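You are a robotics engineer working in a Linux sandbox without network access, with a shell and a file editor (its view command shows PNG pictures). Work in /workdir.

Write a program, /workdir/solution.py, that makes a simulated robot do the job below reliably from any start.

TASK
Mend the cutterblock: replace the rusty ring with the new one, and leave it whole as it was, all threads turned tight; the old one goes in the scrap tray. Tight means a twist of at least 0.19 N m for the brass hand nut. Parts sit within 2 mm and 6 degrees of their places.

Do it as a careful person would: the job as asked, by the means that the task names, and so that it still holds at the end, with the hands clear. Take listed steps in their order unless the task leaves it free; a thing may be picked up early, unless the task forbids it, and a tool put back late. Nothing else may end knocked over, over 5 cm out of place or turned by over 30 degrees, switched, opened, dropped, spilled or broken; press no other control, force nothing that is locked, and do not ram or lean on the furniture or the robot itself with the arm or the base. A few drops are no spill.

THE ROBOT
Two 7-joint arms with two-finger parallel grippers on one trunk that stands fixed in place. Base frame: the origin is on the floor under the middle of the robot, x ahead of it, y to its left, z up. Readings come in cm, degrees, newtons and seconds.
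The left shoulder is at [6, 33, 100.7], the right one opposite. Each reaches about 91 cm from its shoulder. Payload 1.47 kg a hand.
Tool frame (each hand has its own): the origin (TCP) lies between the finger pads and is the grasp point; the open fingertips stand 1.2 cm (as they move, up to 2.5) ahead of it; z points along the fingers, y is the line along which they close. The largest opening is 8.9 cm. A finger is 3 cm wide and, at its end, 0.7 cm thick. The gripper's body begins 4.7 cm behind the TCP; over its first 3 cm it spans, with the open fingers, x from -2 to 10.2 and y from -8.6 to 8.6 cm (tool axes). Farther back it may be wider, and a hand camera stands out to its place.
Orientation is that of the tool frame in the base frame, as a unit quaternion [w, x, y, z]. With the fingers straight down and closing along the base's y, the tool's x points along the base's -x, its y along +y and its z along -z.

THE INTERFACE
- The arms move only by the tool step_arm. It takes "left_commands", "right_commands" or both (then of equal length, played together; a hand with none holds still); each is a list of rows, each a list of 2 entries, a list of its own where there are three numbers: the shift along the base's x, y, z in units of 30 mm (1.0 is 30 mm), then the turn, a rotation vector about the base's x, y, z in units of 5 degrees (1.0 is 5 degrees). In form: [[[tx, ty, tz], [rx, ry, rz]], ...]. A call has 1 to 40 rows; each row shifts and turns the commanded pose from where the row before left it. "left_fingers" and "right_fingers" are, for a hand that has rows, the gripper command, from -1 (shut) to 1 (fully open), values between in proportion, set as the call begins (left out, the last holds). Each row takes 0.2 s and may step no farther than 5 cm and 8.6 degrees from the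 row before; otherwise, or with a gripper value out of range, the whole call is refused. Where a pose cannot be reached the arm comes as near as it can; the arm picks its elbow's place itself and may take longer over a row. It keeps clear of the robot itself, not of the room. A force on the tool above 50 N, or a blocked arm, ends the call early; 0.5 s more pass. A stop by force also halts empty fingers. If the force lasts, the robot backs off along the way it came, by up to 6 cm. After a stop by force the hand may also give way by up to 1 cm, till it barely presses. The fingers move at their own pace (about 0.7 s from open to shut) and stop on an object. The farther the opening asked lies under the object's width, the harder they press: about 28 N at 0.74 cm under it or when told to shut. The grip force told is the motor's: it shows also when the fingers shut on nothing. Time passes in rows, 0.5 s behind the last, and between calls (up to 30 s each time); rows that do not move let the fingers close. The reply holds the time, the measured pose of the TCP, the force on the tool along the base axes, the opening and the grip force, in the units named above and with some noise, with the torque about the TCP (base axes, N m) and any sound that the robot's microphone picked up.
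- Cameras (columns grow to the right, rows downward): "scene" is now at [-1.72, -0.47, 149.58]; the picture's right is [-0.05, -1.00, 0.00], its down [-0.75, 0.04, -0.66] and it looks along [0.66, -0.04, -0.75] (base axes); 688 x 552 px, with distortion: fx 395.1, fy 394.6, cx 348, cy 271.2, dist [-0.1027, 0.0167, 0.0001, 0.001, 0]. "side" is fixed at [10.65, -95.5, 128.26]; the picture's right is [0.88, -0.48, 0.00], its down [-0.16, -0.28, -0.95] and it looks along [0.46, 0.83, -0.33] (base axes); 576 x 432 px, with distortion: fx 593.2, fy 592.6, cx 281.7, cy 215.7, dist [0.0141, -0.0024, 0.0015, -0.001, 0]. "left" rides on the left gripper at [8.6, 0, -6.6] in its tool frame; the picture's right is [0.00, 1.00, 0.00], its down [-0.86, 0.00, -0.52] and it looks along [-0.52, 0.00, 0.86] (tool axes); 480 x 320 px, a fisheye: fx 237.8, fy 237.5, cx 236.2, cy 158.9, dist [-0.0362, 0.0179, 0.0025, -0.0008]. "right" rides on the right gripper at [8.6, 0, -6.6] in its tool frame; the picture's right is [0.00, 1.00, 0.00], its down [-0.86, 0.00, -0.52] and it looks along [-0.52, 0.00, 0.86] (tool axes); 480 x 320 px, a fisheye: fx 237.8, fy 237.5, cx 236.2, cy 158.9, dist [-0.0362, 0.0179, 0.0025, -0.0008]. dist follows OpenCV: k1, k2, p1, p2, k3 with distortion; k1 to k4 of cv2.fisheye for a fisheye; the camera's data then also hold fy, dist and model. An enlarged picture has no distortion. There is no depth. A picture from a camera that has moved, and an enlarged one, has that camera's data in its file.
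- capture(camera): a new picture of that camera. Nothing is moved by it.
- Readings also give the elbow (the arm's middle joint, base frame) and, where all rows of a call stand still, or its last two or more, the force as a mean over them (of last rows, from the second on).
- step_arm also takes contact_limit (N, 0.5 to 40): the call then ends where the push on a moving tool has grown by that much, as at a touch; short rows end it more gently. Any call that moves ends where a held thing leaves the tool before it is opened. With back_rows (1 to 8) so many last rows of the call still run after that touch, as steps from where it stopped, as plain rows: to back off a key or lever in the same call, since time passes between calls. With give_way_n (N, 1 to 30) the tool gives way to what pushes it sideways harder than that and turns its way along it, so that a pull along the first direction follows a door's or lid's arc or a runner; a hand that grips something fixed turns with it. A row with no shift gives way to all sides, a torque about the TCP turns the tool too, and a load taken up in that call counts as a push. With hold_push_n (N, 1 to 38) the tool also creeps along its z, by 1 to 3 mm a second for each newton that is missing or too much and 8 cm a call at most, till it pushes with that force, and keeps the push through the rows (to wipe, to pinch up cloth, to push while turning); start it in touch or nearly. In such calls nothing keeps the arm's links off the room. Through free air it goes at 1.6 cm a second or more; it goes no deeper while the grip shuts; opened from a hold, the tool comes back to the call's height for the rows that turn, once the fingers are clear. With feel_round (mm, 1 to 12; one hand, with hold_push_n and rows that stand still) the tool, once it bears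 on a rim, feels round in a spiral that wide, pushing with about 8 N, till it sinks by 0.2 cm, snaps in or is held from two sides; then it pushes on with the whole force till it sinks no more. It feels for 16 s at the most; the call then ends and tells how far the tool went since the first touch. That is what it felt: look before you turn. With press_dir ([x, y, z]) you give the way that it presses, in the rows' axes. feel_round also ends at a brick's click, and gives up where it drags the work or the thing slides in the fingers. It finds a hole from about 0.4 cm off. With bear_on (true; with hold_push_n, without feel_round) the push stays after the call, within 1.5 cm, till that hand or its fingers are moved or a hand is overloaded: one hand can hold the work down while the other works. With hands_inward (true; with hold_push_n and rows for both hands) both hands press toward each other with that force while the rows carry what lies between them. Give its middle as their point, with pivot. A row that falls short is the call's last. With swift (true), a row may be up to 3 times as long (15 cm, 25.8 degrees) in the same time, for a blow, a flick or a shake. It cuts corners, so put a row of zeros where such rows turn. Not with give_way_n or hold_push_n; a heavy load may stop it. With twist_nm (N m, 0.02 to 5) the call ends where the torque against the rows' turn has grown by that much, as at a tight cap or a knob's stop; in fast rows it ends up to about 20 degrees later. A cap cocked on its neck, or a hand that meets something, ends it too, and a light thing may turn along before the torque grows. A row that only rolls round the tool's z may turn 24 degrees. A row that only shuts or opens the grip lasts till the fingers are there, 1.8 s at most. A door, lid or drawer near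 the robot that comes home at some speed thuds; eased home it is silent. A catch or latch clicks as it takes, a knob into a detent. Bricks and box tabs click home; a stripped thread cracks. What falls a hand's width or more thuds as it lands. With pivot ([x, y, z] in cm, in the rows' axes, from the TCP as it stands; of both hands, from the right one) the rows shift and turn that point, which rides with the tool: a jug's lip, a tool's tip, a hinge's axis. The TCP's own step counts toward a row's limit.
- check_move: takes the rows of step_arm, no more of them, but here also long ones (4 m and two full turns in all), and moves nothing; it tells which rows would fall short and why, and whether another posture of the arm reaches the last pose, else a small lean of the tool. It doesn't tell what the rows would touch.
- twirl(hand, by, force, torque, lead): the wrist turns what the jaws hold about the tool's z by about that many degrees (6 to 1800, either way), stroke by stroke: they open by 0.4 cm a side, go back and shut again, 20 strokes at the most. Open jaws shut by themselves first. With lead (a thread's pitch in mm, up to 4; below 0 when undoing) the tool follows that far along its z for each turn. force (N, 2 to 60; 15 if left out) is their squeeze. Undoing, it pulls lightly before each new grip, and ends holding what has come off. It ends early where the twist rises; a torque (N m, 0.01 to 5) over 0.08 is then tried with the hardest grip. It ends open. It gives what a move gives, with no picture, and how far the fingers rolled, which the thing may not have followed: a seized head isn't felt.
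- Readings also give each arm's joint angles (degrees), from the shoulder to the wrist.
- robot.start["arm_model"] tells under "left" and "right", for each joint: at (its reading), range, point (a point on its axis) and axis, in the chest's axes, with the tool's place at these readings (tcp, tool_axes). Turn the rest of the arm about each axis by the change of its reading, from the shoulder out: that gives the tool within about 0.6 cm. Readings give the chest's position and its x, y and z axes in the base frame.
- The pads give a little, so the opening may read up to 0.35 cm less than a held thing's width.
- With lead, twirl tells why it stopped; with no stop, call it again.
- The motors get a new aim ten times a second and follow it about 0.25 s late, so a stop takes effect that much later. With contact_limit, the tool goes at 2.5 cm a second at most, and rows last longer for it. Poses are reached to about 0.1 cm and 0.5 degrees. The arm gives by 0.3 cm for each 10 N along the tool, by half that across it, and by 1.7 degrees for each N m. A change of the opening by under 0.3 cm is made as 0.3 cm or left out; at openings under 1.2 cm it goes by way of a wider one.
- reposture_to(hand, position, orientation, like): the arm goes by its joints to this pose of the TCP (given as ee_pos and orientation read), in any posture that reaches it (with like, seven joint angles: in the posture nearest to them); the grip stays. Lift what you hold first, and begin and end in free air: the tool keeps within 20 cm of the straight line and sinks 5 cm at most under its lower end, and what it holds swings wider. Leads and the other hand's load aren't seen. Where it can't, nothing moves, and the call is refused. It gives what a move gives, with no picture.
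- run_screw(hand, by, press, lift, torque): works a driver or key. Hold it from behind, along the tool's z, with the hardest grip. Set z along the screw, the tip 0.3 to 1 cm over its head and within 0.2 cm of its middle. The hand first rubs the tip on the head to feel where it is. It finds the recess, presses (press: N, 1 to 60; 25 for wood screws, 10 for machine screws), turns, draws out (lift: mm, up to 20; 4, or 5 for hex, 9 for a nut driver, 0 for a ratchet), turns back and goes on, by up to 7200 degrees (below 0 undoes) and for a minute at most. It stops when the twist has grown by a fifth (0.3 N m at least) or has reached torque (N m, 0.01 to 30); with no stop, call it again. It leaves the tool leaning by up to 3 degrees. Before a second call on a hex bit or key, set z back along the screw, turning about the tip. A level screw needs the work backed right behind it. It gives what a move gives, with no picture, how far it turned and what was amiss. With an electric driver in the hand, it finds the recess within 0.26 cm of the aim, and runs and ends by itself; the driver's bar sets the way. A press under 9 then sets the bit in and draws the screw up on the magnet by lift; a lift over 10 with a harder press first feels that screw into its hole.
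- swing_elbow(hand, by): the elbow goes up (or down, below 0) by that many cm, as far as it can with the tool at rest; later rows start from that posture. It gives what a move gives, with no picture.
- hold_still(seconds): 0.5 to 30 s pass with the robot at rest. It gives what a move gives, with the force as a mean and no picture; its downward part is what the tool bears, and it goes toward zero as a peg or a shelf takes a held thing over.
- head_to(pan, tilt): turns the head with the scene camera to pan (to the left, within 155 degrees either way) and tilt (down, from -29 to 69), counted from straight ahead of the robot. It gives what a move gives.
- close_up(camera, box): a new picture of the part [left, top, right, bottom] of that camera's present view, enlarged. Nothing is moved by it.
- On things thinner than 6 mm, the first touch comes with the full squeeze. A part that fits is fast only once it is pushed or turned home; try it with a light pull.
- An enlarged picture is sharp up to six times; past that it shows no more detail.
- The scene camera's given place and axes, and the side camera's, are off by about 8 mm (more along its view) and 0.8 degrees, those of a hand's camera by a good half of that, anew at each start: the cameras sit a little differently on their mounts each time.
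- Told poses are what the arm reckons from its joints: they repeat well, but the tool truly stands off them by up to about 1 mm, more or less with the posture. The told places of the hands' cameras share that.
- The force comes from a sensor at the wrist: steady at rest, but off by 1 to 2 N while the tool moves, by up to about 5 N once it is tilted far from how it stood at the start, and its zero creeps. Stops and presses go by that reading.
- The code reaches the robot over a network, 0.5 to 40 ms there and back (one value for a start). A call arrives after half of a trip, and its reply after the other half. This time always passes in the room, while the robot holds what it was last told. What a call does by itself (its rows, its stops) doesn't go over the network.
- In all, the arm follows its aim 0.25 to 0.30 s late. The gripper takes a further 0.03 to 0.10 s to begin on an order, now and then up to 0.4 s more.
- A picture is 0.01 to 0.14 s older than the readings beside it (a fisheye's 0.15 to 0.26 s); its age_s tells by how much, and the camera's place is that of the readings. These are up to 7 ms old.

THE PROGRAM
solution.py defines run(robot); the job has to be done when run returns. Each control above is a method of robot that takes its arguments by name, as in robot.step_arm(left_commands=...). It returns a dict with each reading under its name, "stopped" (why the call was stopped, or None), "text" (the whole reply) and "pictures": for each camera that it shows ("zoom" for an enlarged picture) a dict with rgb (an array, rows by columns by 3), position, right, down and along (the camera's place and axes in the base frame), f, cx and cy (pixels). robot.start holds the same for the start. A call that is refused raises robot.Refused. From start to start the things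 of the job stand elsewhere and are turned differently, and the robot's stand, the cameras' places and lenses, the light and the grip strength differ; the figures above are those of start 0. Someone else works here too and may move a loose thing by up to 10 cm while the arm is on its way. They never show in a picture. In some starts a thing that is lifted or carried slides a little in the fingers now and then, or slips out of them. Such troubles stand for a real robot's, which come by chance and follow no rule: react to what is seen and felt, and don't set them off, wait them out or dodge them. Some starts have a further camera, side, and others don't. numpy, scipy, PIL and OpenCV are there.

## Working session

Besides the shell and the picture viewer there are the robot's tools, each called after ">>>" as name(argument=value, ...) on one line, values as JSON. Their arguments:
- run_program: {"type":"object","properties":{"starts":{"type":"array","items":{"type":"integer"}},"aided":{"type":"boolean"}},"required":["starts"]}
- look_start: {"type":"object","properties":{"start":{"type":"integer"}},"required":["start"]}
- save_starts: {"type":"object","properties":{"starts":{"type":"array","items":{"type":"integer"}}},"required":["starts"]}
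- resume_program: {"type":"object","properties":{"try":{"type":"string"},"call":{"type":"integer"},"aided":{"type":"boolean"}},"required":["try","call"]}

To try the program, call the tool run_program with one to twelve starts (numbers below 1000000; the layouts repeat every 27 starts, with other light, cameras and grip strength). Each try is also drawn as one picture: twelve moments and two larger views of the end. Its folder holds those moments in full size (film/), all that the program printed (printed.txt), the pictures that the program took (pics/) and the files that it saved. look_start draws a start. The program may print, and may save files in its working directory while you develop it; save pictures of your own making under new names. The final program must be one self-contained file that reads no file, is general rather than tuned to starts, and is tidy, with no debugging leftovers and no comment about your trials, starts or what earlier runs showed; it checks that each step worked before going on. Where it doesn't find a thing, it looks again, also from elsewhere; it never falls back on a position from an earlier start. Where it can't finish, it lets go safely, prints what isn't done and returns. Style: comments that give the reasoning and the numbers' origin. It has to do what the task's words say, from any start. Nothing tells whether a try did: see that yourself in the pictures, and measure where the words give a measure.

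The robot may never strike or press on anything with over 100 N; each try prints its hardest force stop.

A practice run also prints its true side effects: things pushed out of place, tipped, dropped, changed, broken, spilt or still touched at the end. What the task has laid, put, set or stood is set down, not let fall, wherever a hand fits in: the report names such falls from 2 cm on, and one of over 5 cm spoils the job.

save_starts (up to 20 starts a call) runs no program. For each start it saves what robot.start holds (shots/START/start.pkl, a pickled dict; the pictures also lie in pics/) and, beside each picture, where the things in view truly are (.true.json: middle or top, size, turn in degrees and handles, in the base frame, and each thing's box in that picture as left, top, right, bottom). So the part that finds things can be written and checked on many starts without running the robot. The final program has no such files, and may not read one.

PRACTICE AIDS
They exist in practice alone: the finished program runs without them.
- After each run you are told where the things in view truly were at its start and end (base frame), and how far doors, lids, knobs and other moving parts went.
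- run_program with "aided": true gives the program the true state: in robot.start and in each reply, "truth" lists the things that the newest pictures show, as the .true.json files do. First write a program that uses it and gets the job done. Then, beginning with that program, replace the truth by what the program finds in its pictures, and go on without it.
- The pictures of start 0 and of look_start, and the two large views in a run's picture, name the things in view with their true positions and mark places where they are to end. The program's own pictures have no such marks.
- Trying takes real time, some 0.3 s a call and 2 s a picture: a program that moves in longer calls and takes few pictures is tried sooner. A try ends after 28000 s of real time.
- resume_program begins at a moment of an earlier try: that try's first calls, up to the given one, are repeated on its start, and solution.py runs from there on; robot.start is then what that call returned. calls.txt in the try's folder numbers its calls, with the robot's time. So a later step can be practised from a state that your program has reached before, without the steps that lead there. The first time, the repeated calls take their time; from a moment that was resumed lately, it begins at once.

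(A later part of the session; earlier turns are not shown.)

```bash
cd /workdir && cat src/f_arm.py src/h_looking.py
```

```text
# ---------------------------------------------------------------- the arm

DOWN = np.diag([-1.0, 1.0, -1.0])       # fingers straight down, closing along y
FULLY_OPEN = 8.9
# The winding is the wrist's roll, counted from where the hand camera is nearest
# to the shoulder. The last joint's ends lie near 0 and 360, give or take 30 with the elbow.
WINDINGS = (40.0, 320.0)


class Trouble(Exception):
    """A step didn't work, but may after a fresh look."""


class Stuck(Exception):
    """There is no way on."""


def tips_ahead(opening):
    """How far the fingertips stand ahead of the TCP: they swing forward as they close."""
    return float(np.interp(opening, [0, 2, 4, 4.6, 5.4, 6.5, 7.5, 8.9],
                           [2.45, 2.54, 2.42, 2.36, 2.26, 2.02, 1.76, 1.23]))


def hand_points(opening, tips):
    """Points all over the hand, in its tool frame; close together on the fingers."""
    width = np.linspace(-1.5, 1.5, 7)
    # A finger's thickness grows from its tip back to the knuckle.
    finger = [(tips, 0.7), (tips - 0.6, 0.75), (tips - 1.2, 0.8), (tips - 2, 0.9), (-2, 1.1),
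              (-3.5, 1.4), (-5, 1.9), (-8.5, 4.6)]
    points = [lattice(width, [side * opening / 2, side * (opening / 2 + thick)], [z])
              for z, thick in finger for side in (-1, 1)]
    body = np.linspace(-5.2, 5.2, 7)
    points += [lattice([-2.2, 0, 2.2], body, [-4.7]), lattice([-3.8, 3.8], body, [-9, -12, -15]),
               lattice([-5.5], [-2.5, 0, 2.5], [-8, -13]),
               lattice([5, 7, 9, 10.8], [-2, 0, 2], [-5.5, -11])]       # the camera and its bracket
    return np.vstack(points)


class Arm:
    """One arm. Every move starts from the measured pose, so no errors add up."""

    def __init__(self, robot, side):
        self.robot, self.side = robot, side
        start = robot.start
        first_joint = start["arm_model"][side]["point"][0]
        self.shoulder = start["chest position"] + np.dot(first_joint, start["chest axes"])
        self.read(start)

    def read(self, reply):
        w, x, y, z = reply[self.side + "_orientation"]
        self.pose = Pose(reply[self.side + "_ee_pos"], Rotation.from_quat([x, y, z, w]).as_matrix())
        self.torque = np.array(reply[self.side + "_wrist_torque"])
        self.width = reply[self.side + "_gripper_width"]
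        self.stopped = reply["stopped"]
        self.winding = self.stance(self.pose)[6]

    def azimuth(self, point):
        return bearing_of(point - self.shoulder)

    def stance(self, pose):
        """A pose as place, lean (rotation vector) and winding: going straight in these spares the wrist."""
        lean = swing(-UP, pose.axis)
        yaw = bearing_of(from_rotvec(-lean) @ -pose.R[:, 0])
        return np.r_[pose.p, lean, (yaw - self.azimuth(pose.p)) % 360]

    def posed(self, p, winding, lean=(0, 0, 0)):
        return Pose(p, from_rotvec(lean) @ turn(UP, self.azimuth(p) + winding) @ DOWN)

    def wrist(self, pose):
        """The wrist's centre: by the arm model 24.7 cm behind the TCP and 7.6 toward the shoulder."""
        inward = flat(self.shoulder - pose.p)
        return pose.p - 24.7 * pose.axis + 7.6 * unit(inward - (inward @ pose.axis) * pose.axis)

    def reaches(self, pose, spare=0.6):
        """By the arm model, the stretched arm has its wrist 64.9 cm from the shoulder."""
        return np.linalg.norm(self.wrist(pose) - self.shoulder) < 64.9 - spare

    def underside(self, pose):
        """Points under the wrist and the forearm (6 cm in radius), the arm taken as stretched."""
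        wrist = self.wrist(pose)
        spine = [pose.p - 20 * pose.axis] + [wrist + unit(self.shoulder - wrist) * d for d in (0, 7, 14)]
        bowl = np.vstack([heading(np.arange(0, 360, 60.0)) * 5 - UP * 3.5, -UP * 6])
        return (np.array(spine)[:, None] + bowl).reshape(-1, 3)

    def between(self, start, end, step=3.5, degrees=8.0):
        """Poses from start (left out) to end, at most step and degrees apart."""
        a, b = self.stance(start), self.stance(end)
        count = max(1, int(np.ceil(np.linalg.norm(end.p - start.p) / step)))
        while True:
            stances = np.linspace(a, b, count + 1)
            poses = [self.posed(s[:3], s[6], s[3:6]) for s in stances]
            widest = max(p.angle_to(q) for p, q in zip(poses, poses[1:]))
            if widest <= degrees and abs(b[6] - a[6]) / count < 90:
                return poses[1:]
            count = max(count + 1, int(np.ceil(count * widest / degrees)))

    @staticmethod
    def rows(poses):
        return [[list((b.p - a.p) / 3), list(rotvec(b.R @ a.R.T) / 5)] for a, b in zip(poses, poses[1:])]

    def play(self, poses, opening=None, **options):
        """Runs the tool through the poses, one in each row; False if something stopped it."""
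        rows = self.rows([self.pose] + poses)
        if opening is not None:
            options[self.side + "_fingers"] = float(np.clip(2 * opening / FULLY_OPEN - 1, -1, 1))
        for i in range(0, len(rows), 40):
            self.read(self.robot.step_arm(**{self.side + "_commands": rows[i:i + 40]}, **options))
            if self.stopped:
                return False
        return True

    def could_play(self, poses):
        """Asks the robot whether it can follow these poses; they may lie far apart."""
        rows = self.rows([self.pose] + poses)
        return "would fall short" not in " ".join(self.robot.check_move(**{self.side + "_commands": rows}))

    def go(self, *corners, opening=None, step=3.5):
        """A move through free air; a still row at each corner keeps the arm from cutting it."""
        poses = [self.pose]
        for corner in corners:
            poses += self.between(poses[-1], corner, step) + [corner]
        if not self.play(poses[1:], opening):
            raise Trouble("a move was stopped: " + self.stopped)
        if np.linalg.norm(self.pose.p - corners[-1].p) > 0.8 or self.pose.angle_to(corners[-1]) > 3:
            raise Trouble("the arm fell short")

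    def feel(self, end, step=0.12, limit=5.0):
        """Moves till the tool meets something; True if it did. Short rows make a gentle touch."""
        return not self.play(self.between(self.pose, end, step), contact_limit=limit)

    def roll(self, degrees, rate=24.0, rise=0.0, **options):
        """Rolls a tool that points down, anticlockwise from above; False if something stopped it."""
        count = int(np.ceil(abs(degrees) / rate))
        shares = np.arange(1, count + 1) / count
        return self.play([self.pose.spun(-degrees * s).raised(rise * s) for s in shares], **options)

    def grip(self, opening):
        self.play([self.pose], opening)

    def rest(self):
        self.read(self.robot.hold_still(seconds=0.5))


class Eye:
    """The camera on the working hand."""

    def __init__(self, robot, arm):
        self.robot, self.arm = robot, arm
        self.lens = View(robot.start["pictures"][arm.side])
        self.on_tool = arm.pose.inverse() @ self.lens.told
        self.mount = Pose(np.zeros(3))      # how its true place differs from the told one
        self.bench_tone = np.zeros(3)

    def camera(self, tool):
        return tool @ self.on_tool @ self.mount

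    def aim(self):
        """Lets the arm come to rest: a picture is up to 0.26 s older than its readings."""
        self.arm.rest()
        self.lens.camera = self.camera(self.arm.pose)

    def wide(self, bench, hand):
        """The whole picture, less the hand's points; it also brings the bench's map up to date."""
        self.aim()
        view = View(self.robot.capture(camera=self.arm.side)["pictures"][self.arm.side], self.mount)
        palm = lattice([4], [-9, 9], [-3.5, -5.5])      # it fills the picture's lower edge
        view.leave_out(self.arm.pose.apply(np.vstack([hand[hand[:, 2] > -4], palm])))
        view.learn_bench(at_height(CELLS, bench.z)[bench.top_mask()])
        self.bench_tone = view.bench_tone
        bench.note(view)
        return view

    def close(self, points, margin):
        """An enlarged picture of the points with margin cm round them."""
        self.aim()
        height, width = self.lens.rgb.shape[:2]
        across = self.lens.camera.R.T[:2]
        uv = self.lens.project(np.reshape(points, (-1, 1, 3)) + margin * np.vstack([across, -across]))
        low, high = uv.min((0, 1)), uv.max((0, 1))
        half = np.clip((high - low).max() / 2, width / 12, height / 2)     # sharp up to six times
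        middle = np.clip((low + high) / 2, half, [width - half, height - half])
        box = [float(v) for v in (*(middle - half), *(middle + half))]
        view = View(self.robot.close_up(camera=self.arm.side, box=box)["pictures"]["zoom"], self.mount)
        view.bench_tone = self.bench_tone
        return view

# ---------------------------------------------------------------- moving about and looking

GOOD_FIT = 0.55         # the right pose of a part scores 0.7 to 1, a wrong one up to about 0.5
SURE_FIT = 0.7          # what is asked in a search: the leaflet's drawings score up to 0.65
STEEL, RUSTY = [GREY, GLARE], [RUST, RED]
UPRIGHT = np.eye(3)[None]
# Axes about 20 degrees apart, for a part that leans on something or stands on its edge.
ASKEW = np.array([turn(heading(a), tilt) for tilt in (18, 36, 54, 72, 90)
                  for a in np.linspace(0, 360 if tilt < 90 else 180, int(8 + tilt / 9), endpoint=False)])


class Worker:
    """The left arm with its camera: moves clear of things, and finds them."""

    def __init__(self, robot):
        self.robot = robot
        self.arm = Arm(robot, "left")
        self.eye = Eye(robot, self.arm)
        self.bench = Bench()
        self.plan = Planner(self.arm, self.bench)
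        self.held = None        # the part in the jaws,
        self.grip = None        # and its pose in the tool frame

    def hand(self):
        if self.held:
            return self.plan.outline_of_hand(self.held, self.grip, opened=False)
        return hand_points(self.arm.width, tips_ahead(self.arm.width))

    def jaws_hold(self, part):
        """The pads give, and flutes and gullets make a part narrower, by up to 0.3 cm."""
        return -0.4 < self.arm.width - 2 * part.shape.radius < 0.25

    def check_hold(self):
        if self.held and not self.jaws_hold(self.held):
            part, self.held = self.held, None
            part.last_seen = self.arm.pose.p
            raise Trouble("the " + part.name + " slipped out of the fingers")

    def go(self, *corners, **options):
        try:
            self.arm.go(*corners, **options)
        finally:
            self.check_hold()

    def feel(self, end, **options):
        touched = self.arm.feel(end, **options)
        self.check_hold()
        return touched

    def travel(self, end, opening=None):
        hand = self.hand()
        if opening is not None:
            hand = np.vstack([hand, hand_points(opening, tips_ahead(opening))])
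        corners = self.plan.way(end, hand)
        if corners is None:
            raise Trouble("there is no clear way for the hand")
        self.go(*corners, opening=opening)

    def look(self):
        return self.eye.wide(self.bench, self.hand())

    def overlook(self, point, winding):
        """A pose from which the camera has the point in the middle of its picture, or as nearly as it reaches.

        A load is kept lower, in case it slips.
        """
        height = self.bench.z + (19 if self.held else 27)
        # The camera is 8.6 cm behind the TCP and 6.6 above; its free view centres 15 degrees from the vertical.
        ahead = 0.27 * (height + 6.6 - point[2]) - 8.6
        offset = flat(point - ahead * heading(self.arm.azimuth(point) + winding) - self.arm.shoulder)
        offset *= np.clip(np.linalg.norm(offset), 45, 64) / np.linalg.norm(offset)
        return self.arm.posed(at_height(self.arm.shoulder + offset, height), winding)

    def sideways(self):
        """The two windings, the nearer first, at which the picture's long side covers near and far."""
        return (90, 270) if self.arm.winding < 180 else (270, 90)

    def sweep(self, places):
        """Wide views: first of the given places, to which the caller may add, then of the whole bench."""
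        everywhere = [self.bench.stand.p + (x, y, 0) for x, y in
                      ((-5, 0), (-8, -18), (8, -18), (-8, -38), (5, 0), (-8, 18), (8, 18), (-5, 36))]
        windings = self.sideways()
        for n in range(len(everywhere) + 3):
            if places or everywhere:
                view_from = self.overlook((places or everywhere).pop(0), windings[n % 2])
                self.travel(self.plan.clear_above(view_from, self.hand()), None if self.held else FULLY_OPEN)
                yield self.look()

    def on_spindle(self, point):
        return apart(point, self.bench.stand.p) < 1.5

    def seat(self, part):
        """The height of a part's origin when it sits on the base."""
        base = self.bench.base
        return base.pose.p[2] + base.shape.half + part.shape.below

    def blockers(self, part, point):
        if self.on_spindle(point):
            return self.bench.spindle()
        return self.bench.column() + [other.solid for other in self.bench.lying(part)]

    def accept(self, part, view, pose, quality):
        """Takes a fitted pose as the part's, if it is good, has the part's colour and is no other part's."""
        twin = any(other.shape is part.shape and np.linalg.norm(other.pose.p - pose.p) < 1
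                   for other in self.bench.lying(part))
        if quality < GOOD_FIT or twin or not part.has_its_colour(view, pose):
            return False
        # One picture tells distance only by size. Most parts rest squarely on
        # something known, and that tells it better, if the edges agree.
        axis = min((UP, -UP, unit(flat(pose.axis) + 1e-6)), key=lambda a: angle_between(a, pose.axis))
        in_tray = self.bench.tray is not None and self.bench.outside_tray(pose.p) < 0
        height = (self.seat(part) if self.on_spindle(pose.p)
                  else self.bench.z + TRAY_FLOOR * in_tray + part.height_when_resting(axis))
        sight = pose.p - view.camera.p
        if abs(height - pose.p[2]) < 0.017 * np.linalg.norm(sight) and angle_between(axis, pose.axis) < 15:
            resting = Pose(pose.p + sight * (height - pose.p[2]) / sight[2], pose.aligned(axis).R)
            blockers = self.blockers(part, pose.p)
            if axis[2]:
                resting = refine(view, part.shape, resting, ON_A_PLANE, blockers, (0.1, 0.07, 0.05))
            if score(view, part.shape, resting, blockers) > quality - 0.08:
                pose = resting
        if part.shape is BEARING and pose.axis[2] < 0:      # its faces are alike
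            pose = pose.flipped()
        part.pose, part.last_seen = pose, pose.p
        return True

    def inspect(self, part):
        """A close look at a part from where the hand is; True if it is about where it was."""
        view = self.eye.close(part.pose.p, part.shape.radius + 1.2)
        places, step = around(view, part.pose.p, 1.1, (-0.5, 0, 0.5))
        found = fit(view, part.shape, places, step, part.pose.R[None], ANYHOW, self.blockers(part, part.pose.p),
                    either_face=not self.on_spindle(part.pose.p))
        return self.accept(part, view, *found)

    def examine(self, part, place):
        """An enlarged look at a patch on the bench; True if it is the part, lying any way up."""
        view = self.eye.close(place, 5)
        blockers = self.blockers(part, place)
        places, step = around(view, place, 2.4, (-0.5, 0.8))
        found = fit(view, part.shape, places, step, UPRIGHT, ANYHOW, blockers, either_face=True)
        if found[1] < 0.8:
            places, step = around(view, place, 2.1, (1.0,))
            found = max(found, fit(view, part.shape, places, step, ASKEW, ANYHOW, blockers, either_face=True),
                        key=lambda f: f[1])
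        pose, quality = found
        over_bench = pose.p[2] - part.height_when_resting(pose.axis) - self.bench.z
        return quality > SURE_FIT and -1 < over_bench < 3.5 and self.accept(part, view, pose, quality)

    def over_stack(self):
        return self.arm.posed(self.bench.stand.p + UP * (NUT_TOP + 4), np.clip(self.arm.winding, *WINDINGS))

    def find_on_spindle(self, part):
        """Looks for a part at all heights on the spindle: it may have fallen back onto it."""
        self.travel(self.plan.clear_above(self.over_stack(), self.hand()), FULLY_OPEN)
        heights = np.arange(self.seat(part), self.bench.z + SPINDLE_TOP + 1.5, 0.25)
        view = self.eye.close([at_height(self.bench.stand.p, z) for z in heights[[0, -1]]], part.shape.radius + 0.5)
        places = flat(self.bench.stand.p) + lattice(span(0.3, 0.15), span(0.3, 0.15), heights)
        axes = np.vstack([UPRIGHT, ASKEW[:10]])
        pose, quality = fit(view, part.shape, places, 0.2, axes, ANYHOW, self.bench.spindle(), either_face=True)
        return pose.p[2] > heights[0] - 0.5 and self.accept(part, view, pose, quality)

    def move_stand(self, shift):
        """Notes that the stand is elsewhere, with all that sits on it."""
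        for part in self.bench.lying() + [self.bench.base]:
            if self.on_spindle(part.pose.p):
                part.pose = part.pose.shifted(shift)
                part.last_seen = part.pose.p
        self.bench.stand = self.bench.stand.shifted(shift)

    def find_stand(self, top):
        """Looks for the stack by its top part, as far off as someone may have moved it; True if seen."""
        for winding in self.sideways():
            self.travel(self.plan.clear_above(self.overlook(top.pose.p, winding), self.hand()))
            view = self.eye.close(top.pose.p, 13)
            pose, quality = fit(view, top.shape, *around(view, top.pose.p, 11), UPRIGHT, ON_A_PLANE)
            if quality > GOOD_FIT and top.has_its_colour(view, pose):
                self.move_stand(flat(pose.p - top.pose.p))
                return True
        return False

    def look_from_the_sides(self, part, place):
        """Two low looks at right angles: from above, a part on its edge shows no face to know it by."""
        for winding in (135, 225):
            view_from = self.plan.clear_above(self.arm.posed(at_height(place, self.bench.z + 9), winding), self.hand())
            if self.plan.can_get_to(view_from, view_from, self.hand()):
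                self.travel(view_from)
                if self.examine(part, place):
                    return True
        return False

    def find(self, part):
        """Looks for a part that is not where it was: there first, then all over the bench."""
        part.pose = None
        # The hand goes on for up to 10 cm before a loss is felt.
        if apart(part.last_seen, self.bench.stand.p) < 10 and self.find_on_spindle(part):
            return
        tried = []
        for view in self.sweep([at_height(part.last_seen, self.bench.z)]):
            patches = sorted(self.bench.likely_parts(view), key=lambda place: apart(place, part.last_seen))
            odd = [place for place in patches
                   if all(apart(place, other.pose.p) > 1.5 for other in self.bench.lying())]
            # Someone may even have put it where another part was thought to be.
            if any(self.examine(part, place) for place in (odd or patches)[:3]):
                return
            for place in odd[:2]:
                if all(apart(place, other) > 4 for other in tried):
                    tried.append(place)
                    if self.look_from_the_sides(part, place):
                        return
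        if not self.find_on_spindle(part):
            raise Stuck("the " + part.name + " is nowhere to be seen on the bench")

    def sight_tray(self, view):
        """Fits the tray in a wide view; gives the places that want a better look, or None on success."""
        patches = list(self.bench.likely_trays(view)[:1])
        for place in patches:
            pose, quality = fit_box(view, TRAY, place, 2.4, self.bench.column())
            corners = pose.apply(lattice([-1, 1], [-1, 1], [1]) * np.r_[TRAY_HALF - 1, TRAY_TOP])
            if quality > 0.8 and view.shows(corners).sum() >= 3:
                self.bench.tray = pose
                return None
        return patches

    def find_tray(self, places):
        for view in self.sweep(places):
            glimpsed = self.sight_tray(view)
            if glimpsed is None:
                return
            places += glimpsed
        raise Stuck("the scrap tray is nowhere to be seen")

    def rest_pose(self):
        """A pose up and back to the left, clear of the bench and of the head's view."""
        return self.arm.posed(self.arm.shoulder + (42, 4, 5), 180)

    def get_ready(self):
        right = Arm(self.robot, "right")
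        aside = right.shoulder + (22, -9, 7) - right.pose.p     # there it hides nothing and is out of the way
        count = int(np.linalg.norm(aside) / 4.5) + 1
        right.play([right.pose.shifted(aside * (n + 1) / count) for n in range(count)])
        # A posture with the elbow straight over the arm and every joint far from its ends.
        ready = self.rest_pose()
        self.arm.read(self.robot.reposture_to(
            hand="left", position=list(ready.p), like=[-5, 5, 0, 90, 0, 85, 0],
            orientation=list(np.roll(Rotation.from_matrix(ready.R).as_quat(), 1))))

    def survey(self):
        """Finds the stand, the tray and the new ring; gives the nut and the new ring."""
        for pan in (5, 30, -20):
            self.travel(self.rest_pose())
            self.robot.head_to(pan=pan, tilt=47)
            scene = View(self.robot.capture(camera="scene")["pictures"]["scene"])
            scene.learn_bench(lattice(np.arange(55, 85), np.arange(-30, 30), [self.bench.z]))
            for place in self.bench.likely_stands(scene)[:2]:
                nut = self.measure_stand(scene, place)
                if nut:
                    return nut, self.take_stock(scene)
        raise Stuck("the cutterblock is nowhere to be seen")

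    def measure_stand(self, scene, place):
        """Looks at the nut from four sides and touches it: that gives its place and the camera's on the hand."""
        bench, arm = self.bench, self.arm
        nut = Part("nut", NUT, [BRASS, GLARE], level(place + UP * (NUT_TOP - NUT.half)))
        bench.stand, bench.base = level(place), nut
        bench.note(scene)
        sightings = []
        for winding in (50, 60, 180, 300):
            first = not sightings
            self.go(self.overlook(nut.pose.p, winding) if first else arm.posed(nut.pose.p + UP * 4.6, winding),
                    opening=FULLY_OPEN)
            if first:
                wide = self.look()
            # The head camera's errors come to 4 cm at this distance, the hand camera's to 1.
            view = self.eye.close(nut.pose.p, 7 if first else 3.6)
            places, step = around(view, nut.pose.p, *((5.4, range(-3, 4)) if first else (2.0, (-0.7, 0, 0.7))))
            nut.pose, quality = fit(view, NUT, places, step, UPRIGHT, LEVEL)
            if quality < GOOD_FIT or not nut.has_its_colour(view, nut.pose):
                return None
            sightings.append((view, nut.pose))
        top = calibrate(sightings)[1].p + UP * NUT.half
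        above = arm.posed(top + UP * (tips_ahead(0) + 1.3), arm.winding)
        self.go(above, opening=0)
        touched = arm.feel(above.raised(-3), step=0.15)
        top[2] = arm.pose.p[2] - tips_ahead(0)
        self.go(above)
        for view, _ in sightings:
            view.correct(None)
        mount, nut.pose = calibrate(sightings, top[2] - NUT.half)
        if not touched or min(score(view, NUT, nut.pose) for view, _ in sightings) < GOOD_FIT:
            return None
        self.eye.mount, bench.z = mount, top[2] - NUT_TOP
        wide.correct(mount)
        bench.stand = level(at_height(nut.pose.p, bench.z))
        bench.stand = level(bench.stand.p, fit_box(wide, PLATE, bench.stand.p, 0, bench.column())[0].yaw)
        # Now that the stand's place is known, the head's picture can be laid over the map more truly.
        scene.camera = scene.camera.shifted(bench.stand.p - place)
        bench.bare[:] = False
        bench.note(scene)
        bench.note(wide)
        return nut

    def take_stock(self, scene):
        """Finds the tray and the new ring, before anything is taken apart."""
        bench = self.bench
        self.find_tray(list(bench.likely_trays(scene)[:1]))
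        new = Part("new ring", RING, STEEL)
        patches = list(bench.likely_parts(scene)) or [bench.stand.p - 10 * OUT]
        new.last_seen = min(patches, key=lambda place: apart(place, (bench.stand.p + bench.tray.p) / 2))
        self.find(new)
        bench.parts.append(new)
        return new
```

```bash
cd /workdir && cat src/a_geometry.py src/b_parts.py src/g_plans.py
```

```text
"""Mends a cutterblock: the rusty ring comes out and the new one goes in.

The block is a stack on an upright spindle: six cutter rings that lock to each
other by dogs and slots, a collar, a guide bearing and a brass hand nut.
The left arm does all of the work:

1. It finds the stand with the head's camera, then measures the nut from four
   sides and by touch, which also calibrates the hand's camera.
2. It unscrews the nut and lays the parts aside, down to the rusty ring.
3. It lays that ring in the scrap tray.
4. It puts on the new ring and then the other parts in their old order, each
   with its slot over the dogs beneath, and tightens the nut by torque.

Things are found by fitting models of their edges to the pictures. Each is
looked at again just before it is touched, since someone may have moved it, and
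each step is checked by sight or by feel. A step that fails is taken up again
from whatever state a fresh look shows.

Lengths are in cm and angles in degrees, in the robot's base frame.
"""

from functools import partial
from itertools import islice

import cv2
import numpy as np
from scipy import ndimage
from scipy.optimize import least_squares
from scipy.spatial.transform import Rotation

OUT, SIDE, UP = np.eye(3)


# ---------------------------------------------------------------- geometry

def unit(v):
    v = np.asarray(v, float)
    return v / (np.linalg.norm(v, axis=-1, keepdims=True) + 1e-12)


def from_rotvec(degrees):
    return cv2.Rodrigues(np.radians(np.asarray(degrees, float)))[0]


def rotvec(matrix):
    return np.degrees(cv2.Rodrigues(matrix)[0].ravel())


def turn(axis, degrees):
    return from_rotvec(unit(axis) * degrees)


def heading(degrees):
    a = np.radians(degrees)
    return np.stack([np.cos(a), np.sin(a), np.zeros_like(a)], -1)


def bearing_of(v):
    return float(np.degrees(np.arctan2(v[1], v[0])))


def wrap(degrees, period=360.0):
    return (degrees + period / 2) % period - period / 2


def angle_between(a, b):
    return float(np.degrees(np.arccos(np.clip(unit(a) @ unit(b), -1, 1))))


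def swing(a, b):
    """The least rotation that takes direction a to b, as a rotation vector in degrees."""
    return unit(np.cross(a, b)) * angle_between(a, b)


def flat(v):
    return np.array([v[0], v[1], 0.0])


def at_height(v, z):
    v = np.asarray(v, float)
    return np.concatenate([v[..., :2], np.full(v.shape[:-1] + (1,), z)], -1)


def apart(a, b):
    """Distance seen from above."""
    return np.hypot(a[..., 0] - b[..., 0], a[..., 1] - b[..., 1])


def lattice(*axes):
    return np.stack(np.meshgrid(*axes, indexing="ij"), -1).reshape(-1, len(axes))


def span(reach, step):
    n = int(round(reach / step))
    return np.arange(-n, n + 1) * step


class Pose:
    """A place p and the axes R (as columns) of a part or of the tool."""

    def __init__(self, p, R=None):
        self.p = np.array(p, float)
        self.R = np.eye(3) if R is None else np.array(R, float)

    def __matmul__(self, other):
        return Pose(self.p + self.R @ other.p, self.R @ other.R)

    def inverse(self):
        return Pose(-self.R.T @ self.p, self.R.T)

    def apply(self, points):
        return np.asarray(points) @ self.R.T + self.p

    def shifted(self, by):
        return Pose(self.p + by, self.R)

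    def raised(self, by):
        return Pose(self.p + UP * by, self.R)

    def spun(self, degrees):
        """Turned about its own z."""
        return Pose(self.p, self.R @ turn(UP, degrees))

    def flipped(self):
        return Pose(self.p, self.R @ turn(OUT, 180))

    def aligned(self, axis):
        """Tilted the least way till its z lies along the axis."""
        return Pose(self.p, from_rotvec(swing(self.axis, axis)) @ self.R)

    def angle_to(self, other):
        return float(np.linalg.norm(rotvec(other.R @ self.R.T)))

    @property
    def axis(self):
        return self.R[:, 2]

    @property
    def yaw(self):
        return bearing_of(self.R[:, 0])

    @property
    def tilt(self):
        return angle_between(self.axis, UP)


def level(p, yaw=0.0):
    return Pose(p, turn(UP, yaw))


# ---------------------------------------------------------------- the parts
# Sizes (cm, degrees) were measured on enlarged pictures and with the jaws.

DOG_HEIGHT = 0.4        # two dogs on each ring engage a slot under the next part
DOG_PLAY = 0.5          # degrees that the stack can be twisted either way for each cm of its height
SLOT_ANGLE = -20.0      # a ring's slot against its own dogs: this makes the spiral
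NUT_TOP = 15.0          # heights over the bench: the tight nut's top,
SPINDLE_TOP = 14.4      # the spindle's tip,
SPINDLE_SHOULDER = 13.0     # the end of its thread
PLATE_TOP = 1.2         # and the stand's square plate
PLATE_HALF = 6.5
PITCH = 0.2             # a right-hand thread,
THREAD = 1.1            # on which the nut travels this far
TRAY_HALF = np.array([6.5, 5.5])
TRAY_TOP, TRAY_FLOOR, TRAY_WALL = 2.5, 0.4, 0.3
BORE = 1.03             # radius, in the rings and the collar
SLOT_HALF = 0.33        # half the slot's width


class Edges:
    """The edges that a camera can see on a thing, as points in the thing's own frame.

    Each row holds a point, its tangent, the normals of the two faces that meet there,
    its weight, and whether it shows only when both faces are seen (else one will do).
    """

    def __init__(self):
        self.rows = np.zeros((0, 14))

    def add(self, points, tangents, first, second, weight, both=False):
        n = len(points)
        columns = [np.broadcast_to(c, (n, 3)) for c in (points, unit(tangents), first, second)]
        self.rows = np.vstack([self.rows, np.hstack(columns + [np.full((n, 2), (weight, both))])])

    def arc(self, radius, z, start=0.0, end=360.0, centre=(0, 0, 0), rim=False, weight=1.0, gap=0.16):
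        """An arc on the face at z; a rim also shows from the side."""
        n = max(2, int(np.radians(end - start) * radius / gap))
        a = start + (np.arange(n) + 0.5) / n * (end - start)
        face = UP * np.sign(z)
        self.add(np.add(centre, heading(a) * radius + UP * z), heading(a + 90), face,
                 heading(a) if rim else face, weight)

    def line(self, a, b, angle, first, second=None, weight=1.0, both=False):
        """A straight edge from a to b, the whole turned by angle about z."""
        R = turn(UP, angle)
        a, b = R @ a, R @ b
        n = max(2, int(np.linalg.norm(b - a) / 0.14))
        s = ((np.arange(n) + 0.5) / n)[:, None]
        self.add(a + s * (b - a), b - a, R @ first, R @ (first if second is None else second), weight, both)


class Disc(Edges):
    """A disc with a bore. The origin is in the middle of its body, z points to its top face."""

    def __init__(self, radius, height, period, circles, foot=0.0, crest=0.0):
        super().__init__()
        self.radius, self.half = radius, height / 2
        self.period = period                # the turn after which it looks the same; 0 if round
        self.below = self.half + foot       # from the origin to its lowest point
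        self.above = self.half + crest      # and to its highest
        self.best_hold = (0, 360, 0)        # see awkward
        self.marks = self                   # the edges that tell its turn
        self.rough = Edges()                # the round edges alone: they fit at any turn
        for z in (self.half, -self.half):
            self.rough.arc(radius - 0.02, z, rim=True, gap=0.48)
            for r in circles:
                self.rough.arc(r, z if z > 0 else -self.below, weight=2.0, gap=0.48)

    def awkward(self, yaw):
        """A cost for taking it with the hand's camera at that angle from its x axis."""
        angle, period, cost = self.best_hold
        return cost * abs(wrap(yaw - angle, period)) / (period / 2)


def ring_shape():
    s = Disc(2.9, 1.4, 180, [BORE], crest=DOG_HEIGHT)
    h = s.half
    for z in (h, -h):
        s.arc(BORE, z)
    for a in range(0, 360, 90):
        # Round the rim: a square cutter, its chip gullet, then plain rim, into which the slot opens.
        cutter, w, back, front = a + 24.5, 0.62, 2.62, 2.83
        for z in (h, -h):
            s.arc(s.radius, z, a + 55, a + 102 if z > 0 or a % 180 == 0 else a + 62, rim=True)
            s.arc(0.4, z, a + 151, a + 301, heading(a + 46) * 2.92)
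            s.line([back, -w, z], [back, w, z], cutter, UP * np.sign(z))
            s.line([front, -w, w * np.sign(z)], [front, w, w * np.sign(z)], cutter, OUT)
        for y in (-w, w):
            s.line([front, y, -w], [front, y, w], cutter, OUT)
    for a in (0, 180):
        near, far, w, top = 1.3, 2.3, 0.29, s.above        # a dog
        for x, n in ((near, -OUT), (far, OUT)):
            for z in (top, h):
                s.line([x, -w, z], [x, w, z], a, n, UP, both=True)
        for y, n in ((-w, -SIDE), (w, SIDE)):
            s.line([near, y, top], [far, y, top], a, UP)
            s.line([near, y, h], [far, y, h], a, n, UP, both=True)
        w, roof = SLOT_HALF, DOG_HEIGHT - h
        mouth = np.sqrt(s.radius ** 2 - w * w)
        s.line([mouth, -w, roof], [mouth, w, roof], a + SLOT_ANGLE, OUT)
        for y in (-w, w):
            s.line([mouth, y, -h], [mouth, y, roof], a + SLOT_ANGLE, OUT)
            s.line([BORE, y, -h], [mouth, y, -h], a + SLOT_ANGLE, -UP)
    s.best_hold = (-10, 90, 4)          # the jaws on plain rim, off the cutters
    return s


def collar_shape():
    s = Disc(2.5, 1.2, 180, [BORE])
    for z in (s.half, -s.half):
        s.arc(s.radius, z, rim=True)
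        s.arc(BORE, z)
    # Only the slot tells its turn, and on the black steel that shows plainly only from below.
    s.marks = Edges()
    for a, y in lattice([0, 180], [-SLOT_HALF, SLOT_HALF]):
        s.marks.line([BORE, y, -s.half], [s.radius - 0.05, y, -s.half], a, -UP, weight=2.0)
    s.rows = np.vstack([s.rows, s.marks.rows])
    return s


def bearing_shape():
    seal = [1.455, 1.99]                # the radii of its red seal
    s = Disc(2.33, 1.4, 0, seal)
    for z in (s.half, -s.half):
        s.arc(s.radius, z, rim=True, weight=0.3)    # rounded and mirror-bright: vague edges
        s.arc(1.07, z, weight=0.3)
        for r in seal:
            s.arc(r, z)
    return s


def nut_shape():
    bore = 0.835
    s = Disc(2.1, 1.2, 30, [bore], foot=0.5)
    s.arc(bore, s.half, weight=2.0)
    s.arc(bore, -s.below, weight=2.0)
    for a in range(0, 360, 30):         # twelve flutes
        for z in (s.half, -s.half):
            s.arc(s.radius, z, a + 8, a + 22, rim=True)
            s.arc(0.435, z, a + 140, a + 220, heading(a) * 2.39)
    return s


def box_shape(half, top):
    """The straight edges of a box with rounded corners; the origin is under its middle."""
    s = Edges()
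    for a in range(0, 360, 90):
        x, y = half if a % 180 == 0 else half[::-1]
        s.line([x, 1 - y, top], [x, y - 1, top], a, UP, OUT)
        s.line([x, 1 - y, 0], [x, y - 1, 0], a, OUT)
    s.rows = s.rows[::3]
    return s


RING, COLLAR, BEARING, NUT = ring_shape(), collar_shape(), bearing_shape(), nut_shape()
PLATE, TRAY = box_shape([PLATE_HALF] * 2, PLATE_TOP), box_shape(TRAY_HALF, TRAY_TOP)

# ---------------------------------------------------------------- planning

MOST_LEAN = 56.0        # beyond this the hand's body comes down on the bench
FINGER_ROOM = 1.3       # the jaws open this much wider than the part
UNDER_TIPS = 0.25       # the fingertips end this far above a part's underside
SHIFTS = (0, 0.6, 0.95, 1.25)   # of a part across the 3 cm wide pads: enough for leans of 0, 15, 30 and 55 degrees


def grip_lean(grip):
    """The angle from the fingers to a held part's axis: 0 is square from the top face,
    180 square from the underside, and above 0 the camera is on the top face's side."""
    return float(np.degrees(np.arctan2(grip.axis[0], -grip.axis[2])))


def grip_on(shape, lean=0, shift=0.0, depth=None):
    """A part's pose in the tool frame, its middle that deep between the fingertips.

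    Leaning fingers have a low corner; with the part shifted toward it, that corner stays off the bench.
    """
    depth = depth or min(shape.half, shape.below - UNDER_TIPS, 1.55 - shift)
    return Pose([-np.sign(wrap(lean, 180)) * shift, 0, tips_ahead(2 * shape.radius) - depth], turn(SIDE, -lean) @ DOWN)


class Planner:
    """Chooses grasps, places and ways at which the hand keeps clear of all that is known."""

    def __init__(self, arm, bench):
        self.arm, self.bench = arm, bench

    @staticmethod
    def outline_of_hand(part, grip=None, opened=True):
        """The hand's points round a part; with a grip, also those of the part that it holds."""
        width = 2 * part.shape.radius
        points = hand_points(width + FINGER_ROOM * opened, tips_ahead(width))
        if grip is None:
            return points
        face = np.vstack([heading(np.arange(0, 360, 20.0)) * part.shape.radius * k for k in (0.4, 1)])
        return np.vstack([points, grip.apply(np.vstack([face - UP * part.shape.below, face + UP * part.shape.above]))])

    def clearance(self, tool, hand, margin, without=None):
        points = np.vstack([tool.apply(hand), self.arm.underside(tool)])
        return float((points[:, 2] - self.bench.height_under(points, margin, without)).min())

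    def clear_above(self, tool, hand, least=0.0):
        """The pose raised till the hand can move sideways there: 1 cm over all within 1.5 cm."""
        return tool.raised(max(least, 1.0 - self.clearance(tool, hand, 1.5)))

    def way(self, end, hand):
        """Corners of the lowest clear way to a pose, like a string drawn taut over all things; None if out of reach."""
        start = self.arm.pose
        poses = [self.clear_above(pose, hand) for pose in [start] + self.arm.between(start, end, 0.6)]
        corners = poses[:1]
        while len(poses) > 1:
            slopes = np.array([(pose.p[2] - poses[0].p[2]) / n for n, pose in enumerate(poses[1:], 1)])
            poses = poses[1 + np.flatnonzero(slopes > slopes.max() - 0.003)[-1]:]
            corners.append(poses[0])
        return corners + [end] if all(self.arm.reaches(corner, 0) for corner in corners) else None

    def can_get_to(self, tool, hover, hand):
        corners = self.arm.reaches(hover) and self.way(hover, hand)
        if not corners:
            return False
        poses = [self.arm.pose]
        for corner in corners + [tool]:
            poses += self.arm.between(poses[-1], corner, 8.0, 20)
        return self.arm.could_play(poses[1:])

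    def effort(self, tool):
        """A cost for an awkward pose, or None beyond the arm. It leans best away from its shoulder."""
        lean = 180 - tool.tilt
        if lean > MOST_LEAN or not self.arm.reaches(tool):
            return None
        winding = self.arm.stance(tool)[6]
        if not WINDINGS[0] <= winding <= WINDINGS[1]:
            return None
        inward = (1 - unit(flat(tool.axis)) @ heading(self.arm.azimuth(tool.p))) / 2
        return abs(winding - self.arm.winding) / 40 + 0.3 * lean * inward ** 2

    def grips(self, part, lean):
        """Where a part may sit in the hand at that lean, each with a cost."""
        if 45 < part.pose.tilt < 135:
            return [(0, grip_on(part.shape, lean, depth=1.0))]
        return [(5 * shift, grip_on(part.shape, lean, shift)) for shift in (SHIFTS if wrap(lean, 180) else SHIFTS[:1])]

    def grasps(self, part, lean):
        """The tool poses that take a part at that lean, best first; those with little room come last."""
        # Start from the level diameter: a part on its edge can be taken only across that.
        level_line = np.cross(part.pose.axis, UP)
        first = bearing_of(level_line @ part.pose.R) - 90 if np.linalg.norm(level_line) > 0.1 else 0
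        options = []
        for cost, grip in self.grips(part, lean):
            for spin in first + np.arange(0, 360, 10):
                tool = part.pose.spun(spin) @ grip.inverse()
                effort = self.effort(tool)
                if effort is not None:
                    options.append((cost + effort + part.shape.awkward(spin), tool))
        tools = [tool for _, tool in sorted(options, key=lambda option: option[0])]
        hand = self.outline_of_hand(part)
        return (tool for margin in (0.8, 0.25) for tool in tools if self.clearance(tool, hand, margin, part) > 0.13)

    def grasp(self, part, wanted, either_face):
        """The tool pose to take a part in, as near to the wanted lean as can be, and the pose over it."""
        # The camera looks at the grasp point under 45 degrees and has to see one of the faces.
        leans = [lean for lean in range(-175, 185, 5) if abs(np.cos(np.radians(lean - 45))) > 0.4]
        hand = self.outline_of_hand(part)
        for lean in sorted(leans, key=lambda lean: abs(wrap(lean - wanted - 1, 180 if either_face else 360))):
            for tool in islice(self.grasps(part, lean), 8):
                hover = self.clear_above(tool, hand, 3.5)
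                if self.can_get_to(tool, hover, hand):
                    return tool, hover
        raise Trouble("no way to take hold of the " + part.name)

    def placings(self, part, grip, spot, rests, least=0.05):
        """Tool poses that set a held part down on the spot, with its axis at one of the given tilts.

        The hand keeps least cm over whatever is under it.
        """
        hand = self.outline_of_hand(part)
        options = []
        for rest, winding in lattice(rests, np.arange(0, 360, 15)):
            upright = self.arm.posed(spot, winding) @ grip
            axis = unit(flat(upright.axis)) * np.sin(np.radians(rest)) + UP * np.cos(np.radians(rest))
            pose = Pose(spot + UP * part.height_when_resting(axis), upright.aligned(axis).R)
            tool = pose @ grip.inverse()
            effort = self.effort(tool)
            if effort is not None:
                # A part on its edge should face sideways: the arm can lean to both sides of it.
                options.append((rest + effort + 20 * abs(axis @ heading(self.arm.azimuth(spot))), tool))
        tools = [tool for _, tool in sorted(options, key=lambda option: option[0])]
        return (tool for tool in tools if self.clearance(tool, hand, 0.5) > least)

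    def spots(self, room_wanted):
        """Free places on the bench, best first: roomy, near the stand and in easy reach."""
        room = self.bench.room()
        reach = apart(CELLS, self.arm.shoulder)
        # The hand reaches straight down to 71 cm; a thing that is shifted a little should stay within that.
        merit = (np.minimum(room, room_wanted) - 0.12 * apart(CELLS, self.bench.stand.p)
                 - 0.5 * np.maximum(reach - 62, 0))
        good = (room > 6) & (reach > 48) & (reach < 69)
        return at_height(CELLS[good][best_apart(CELLS[good], merit[good], 6, 6)], self.bench.z)
```

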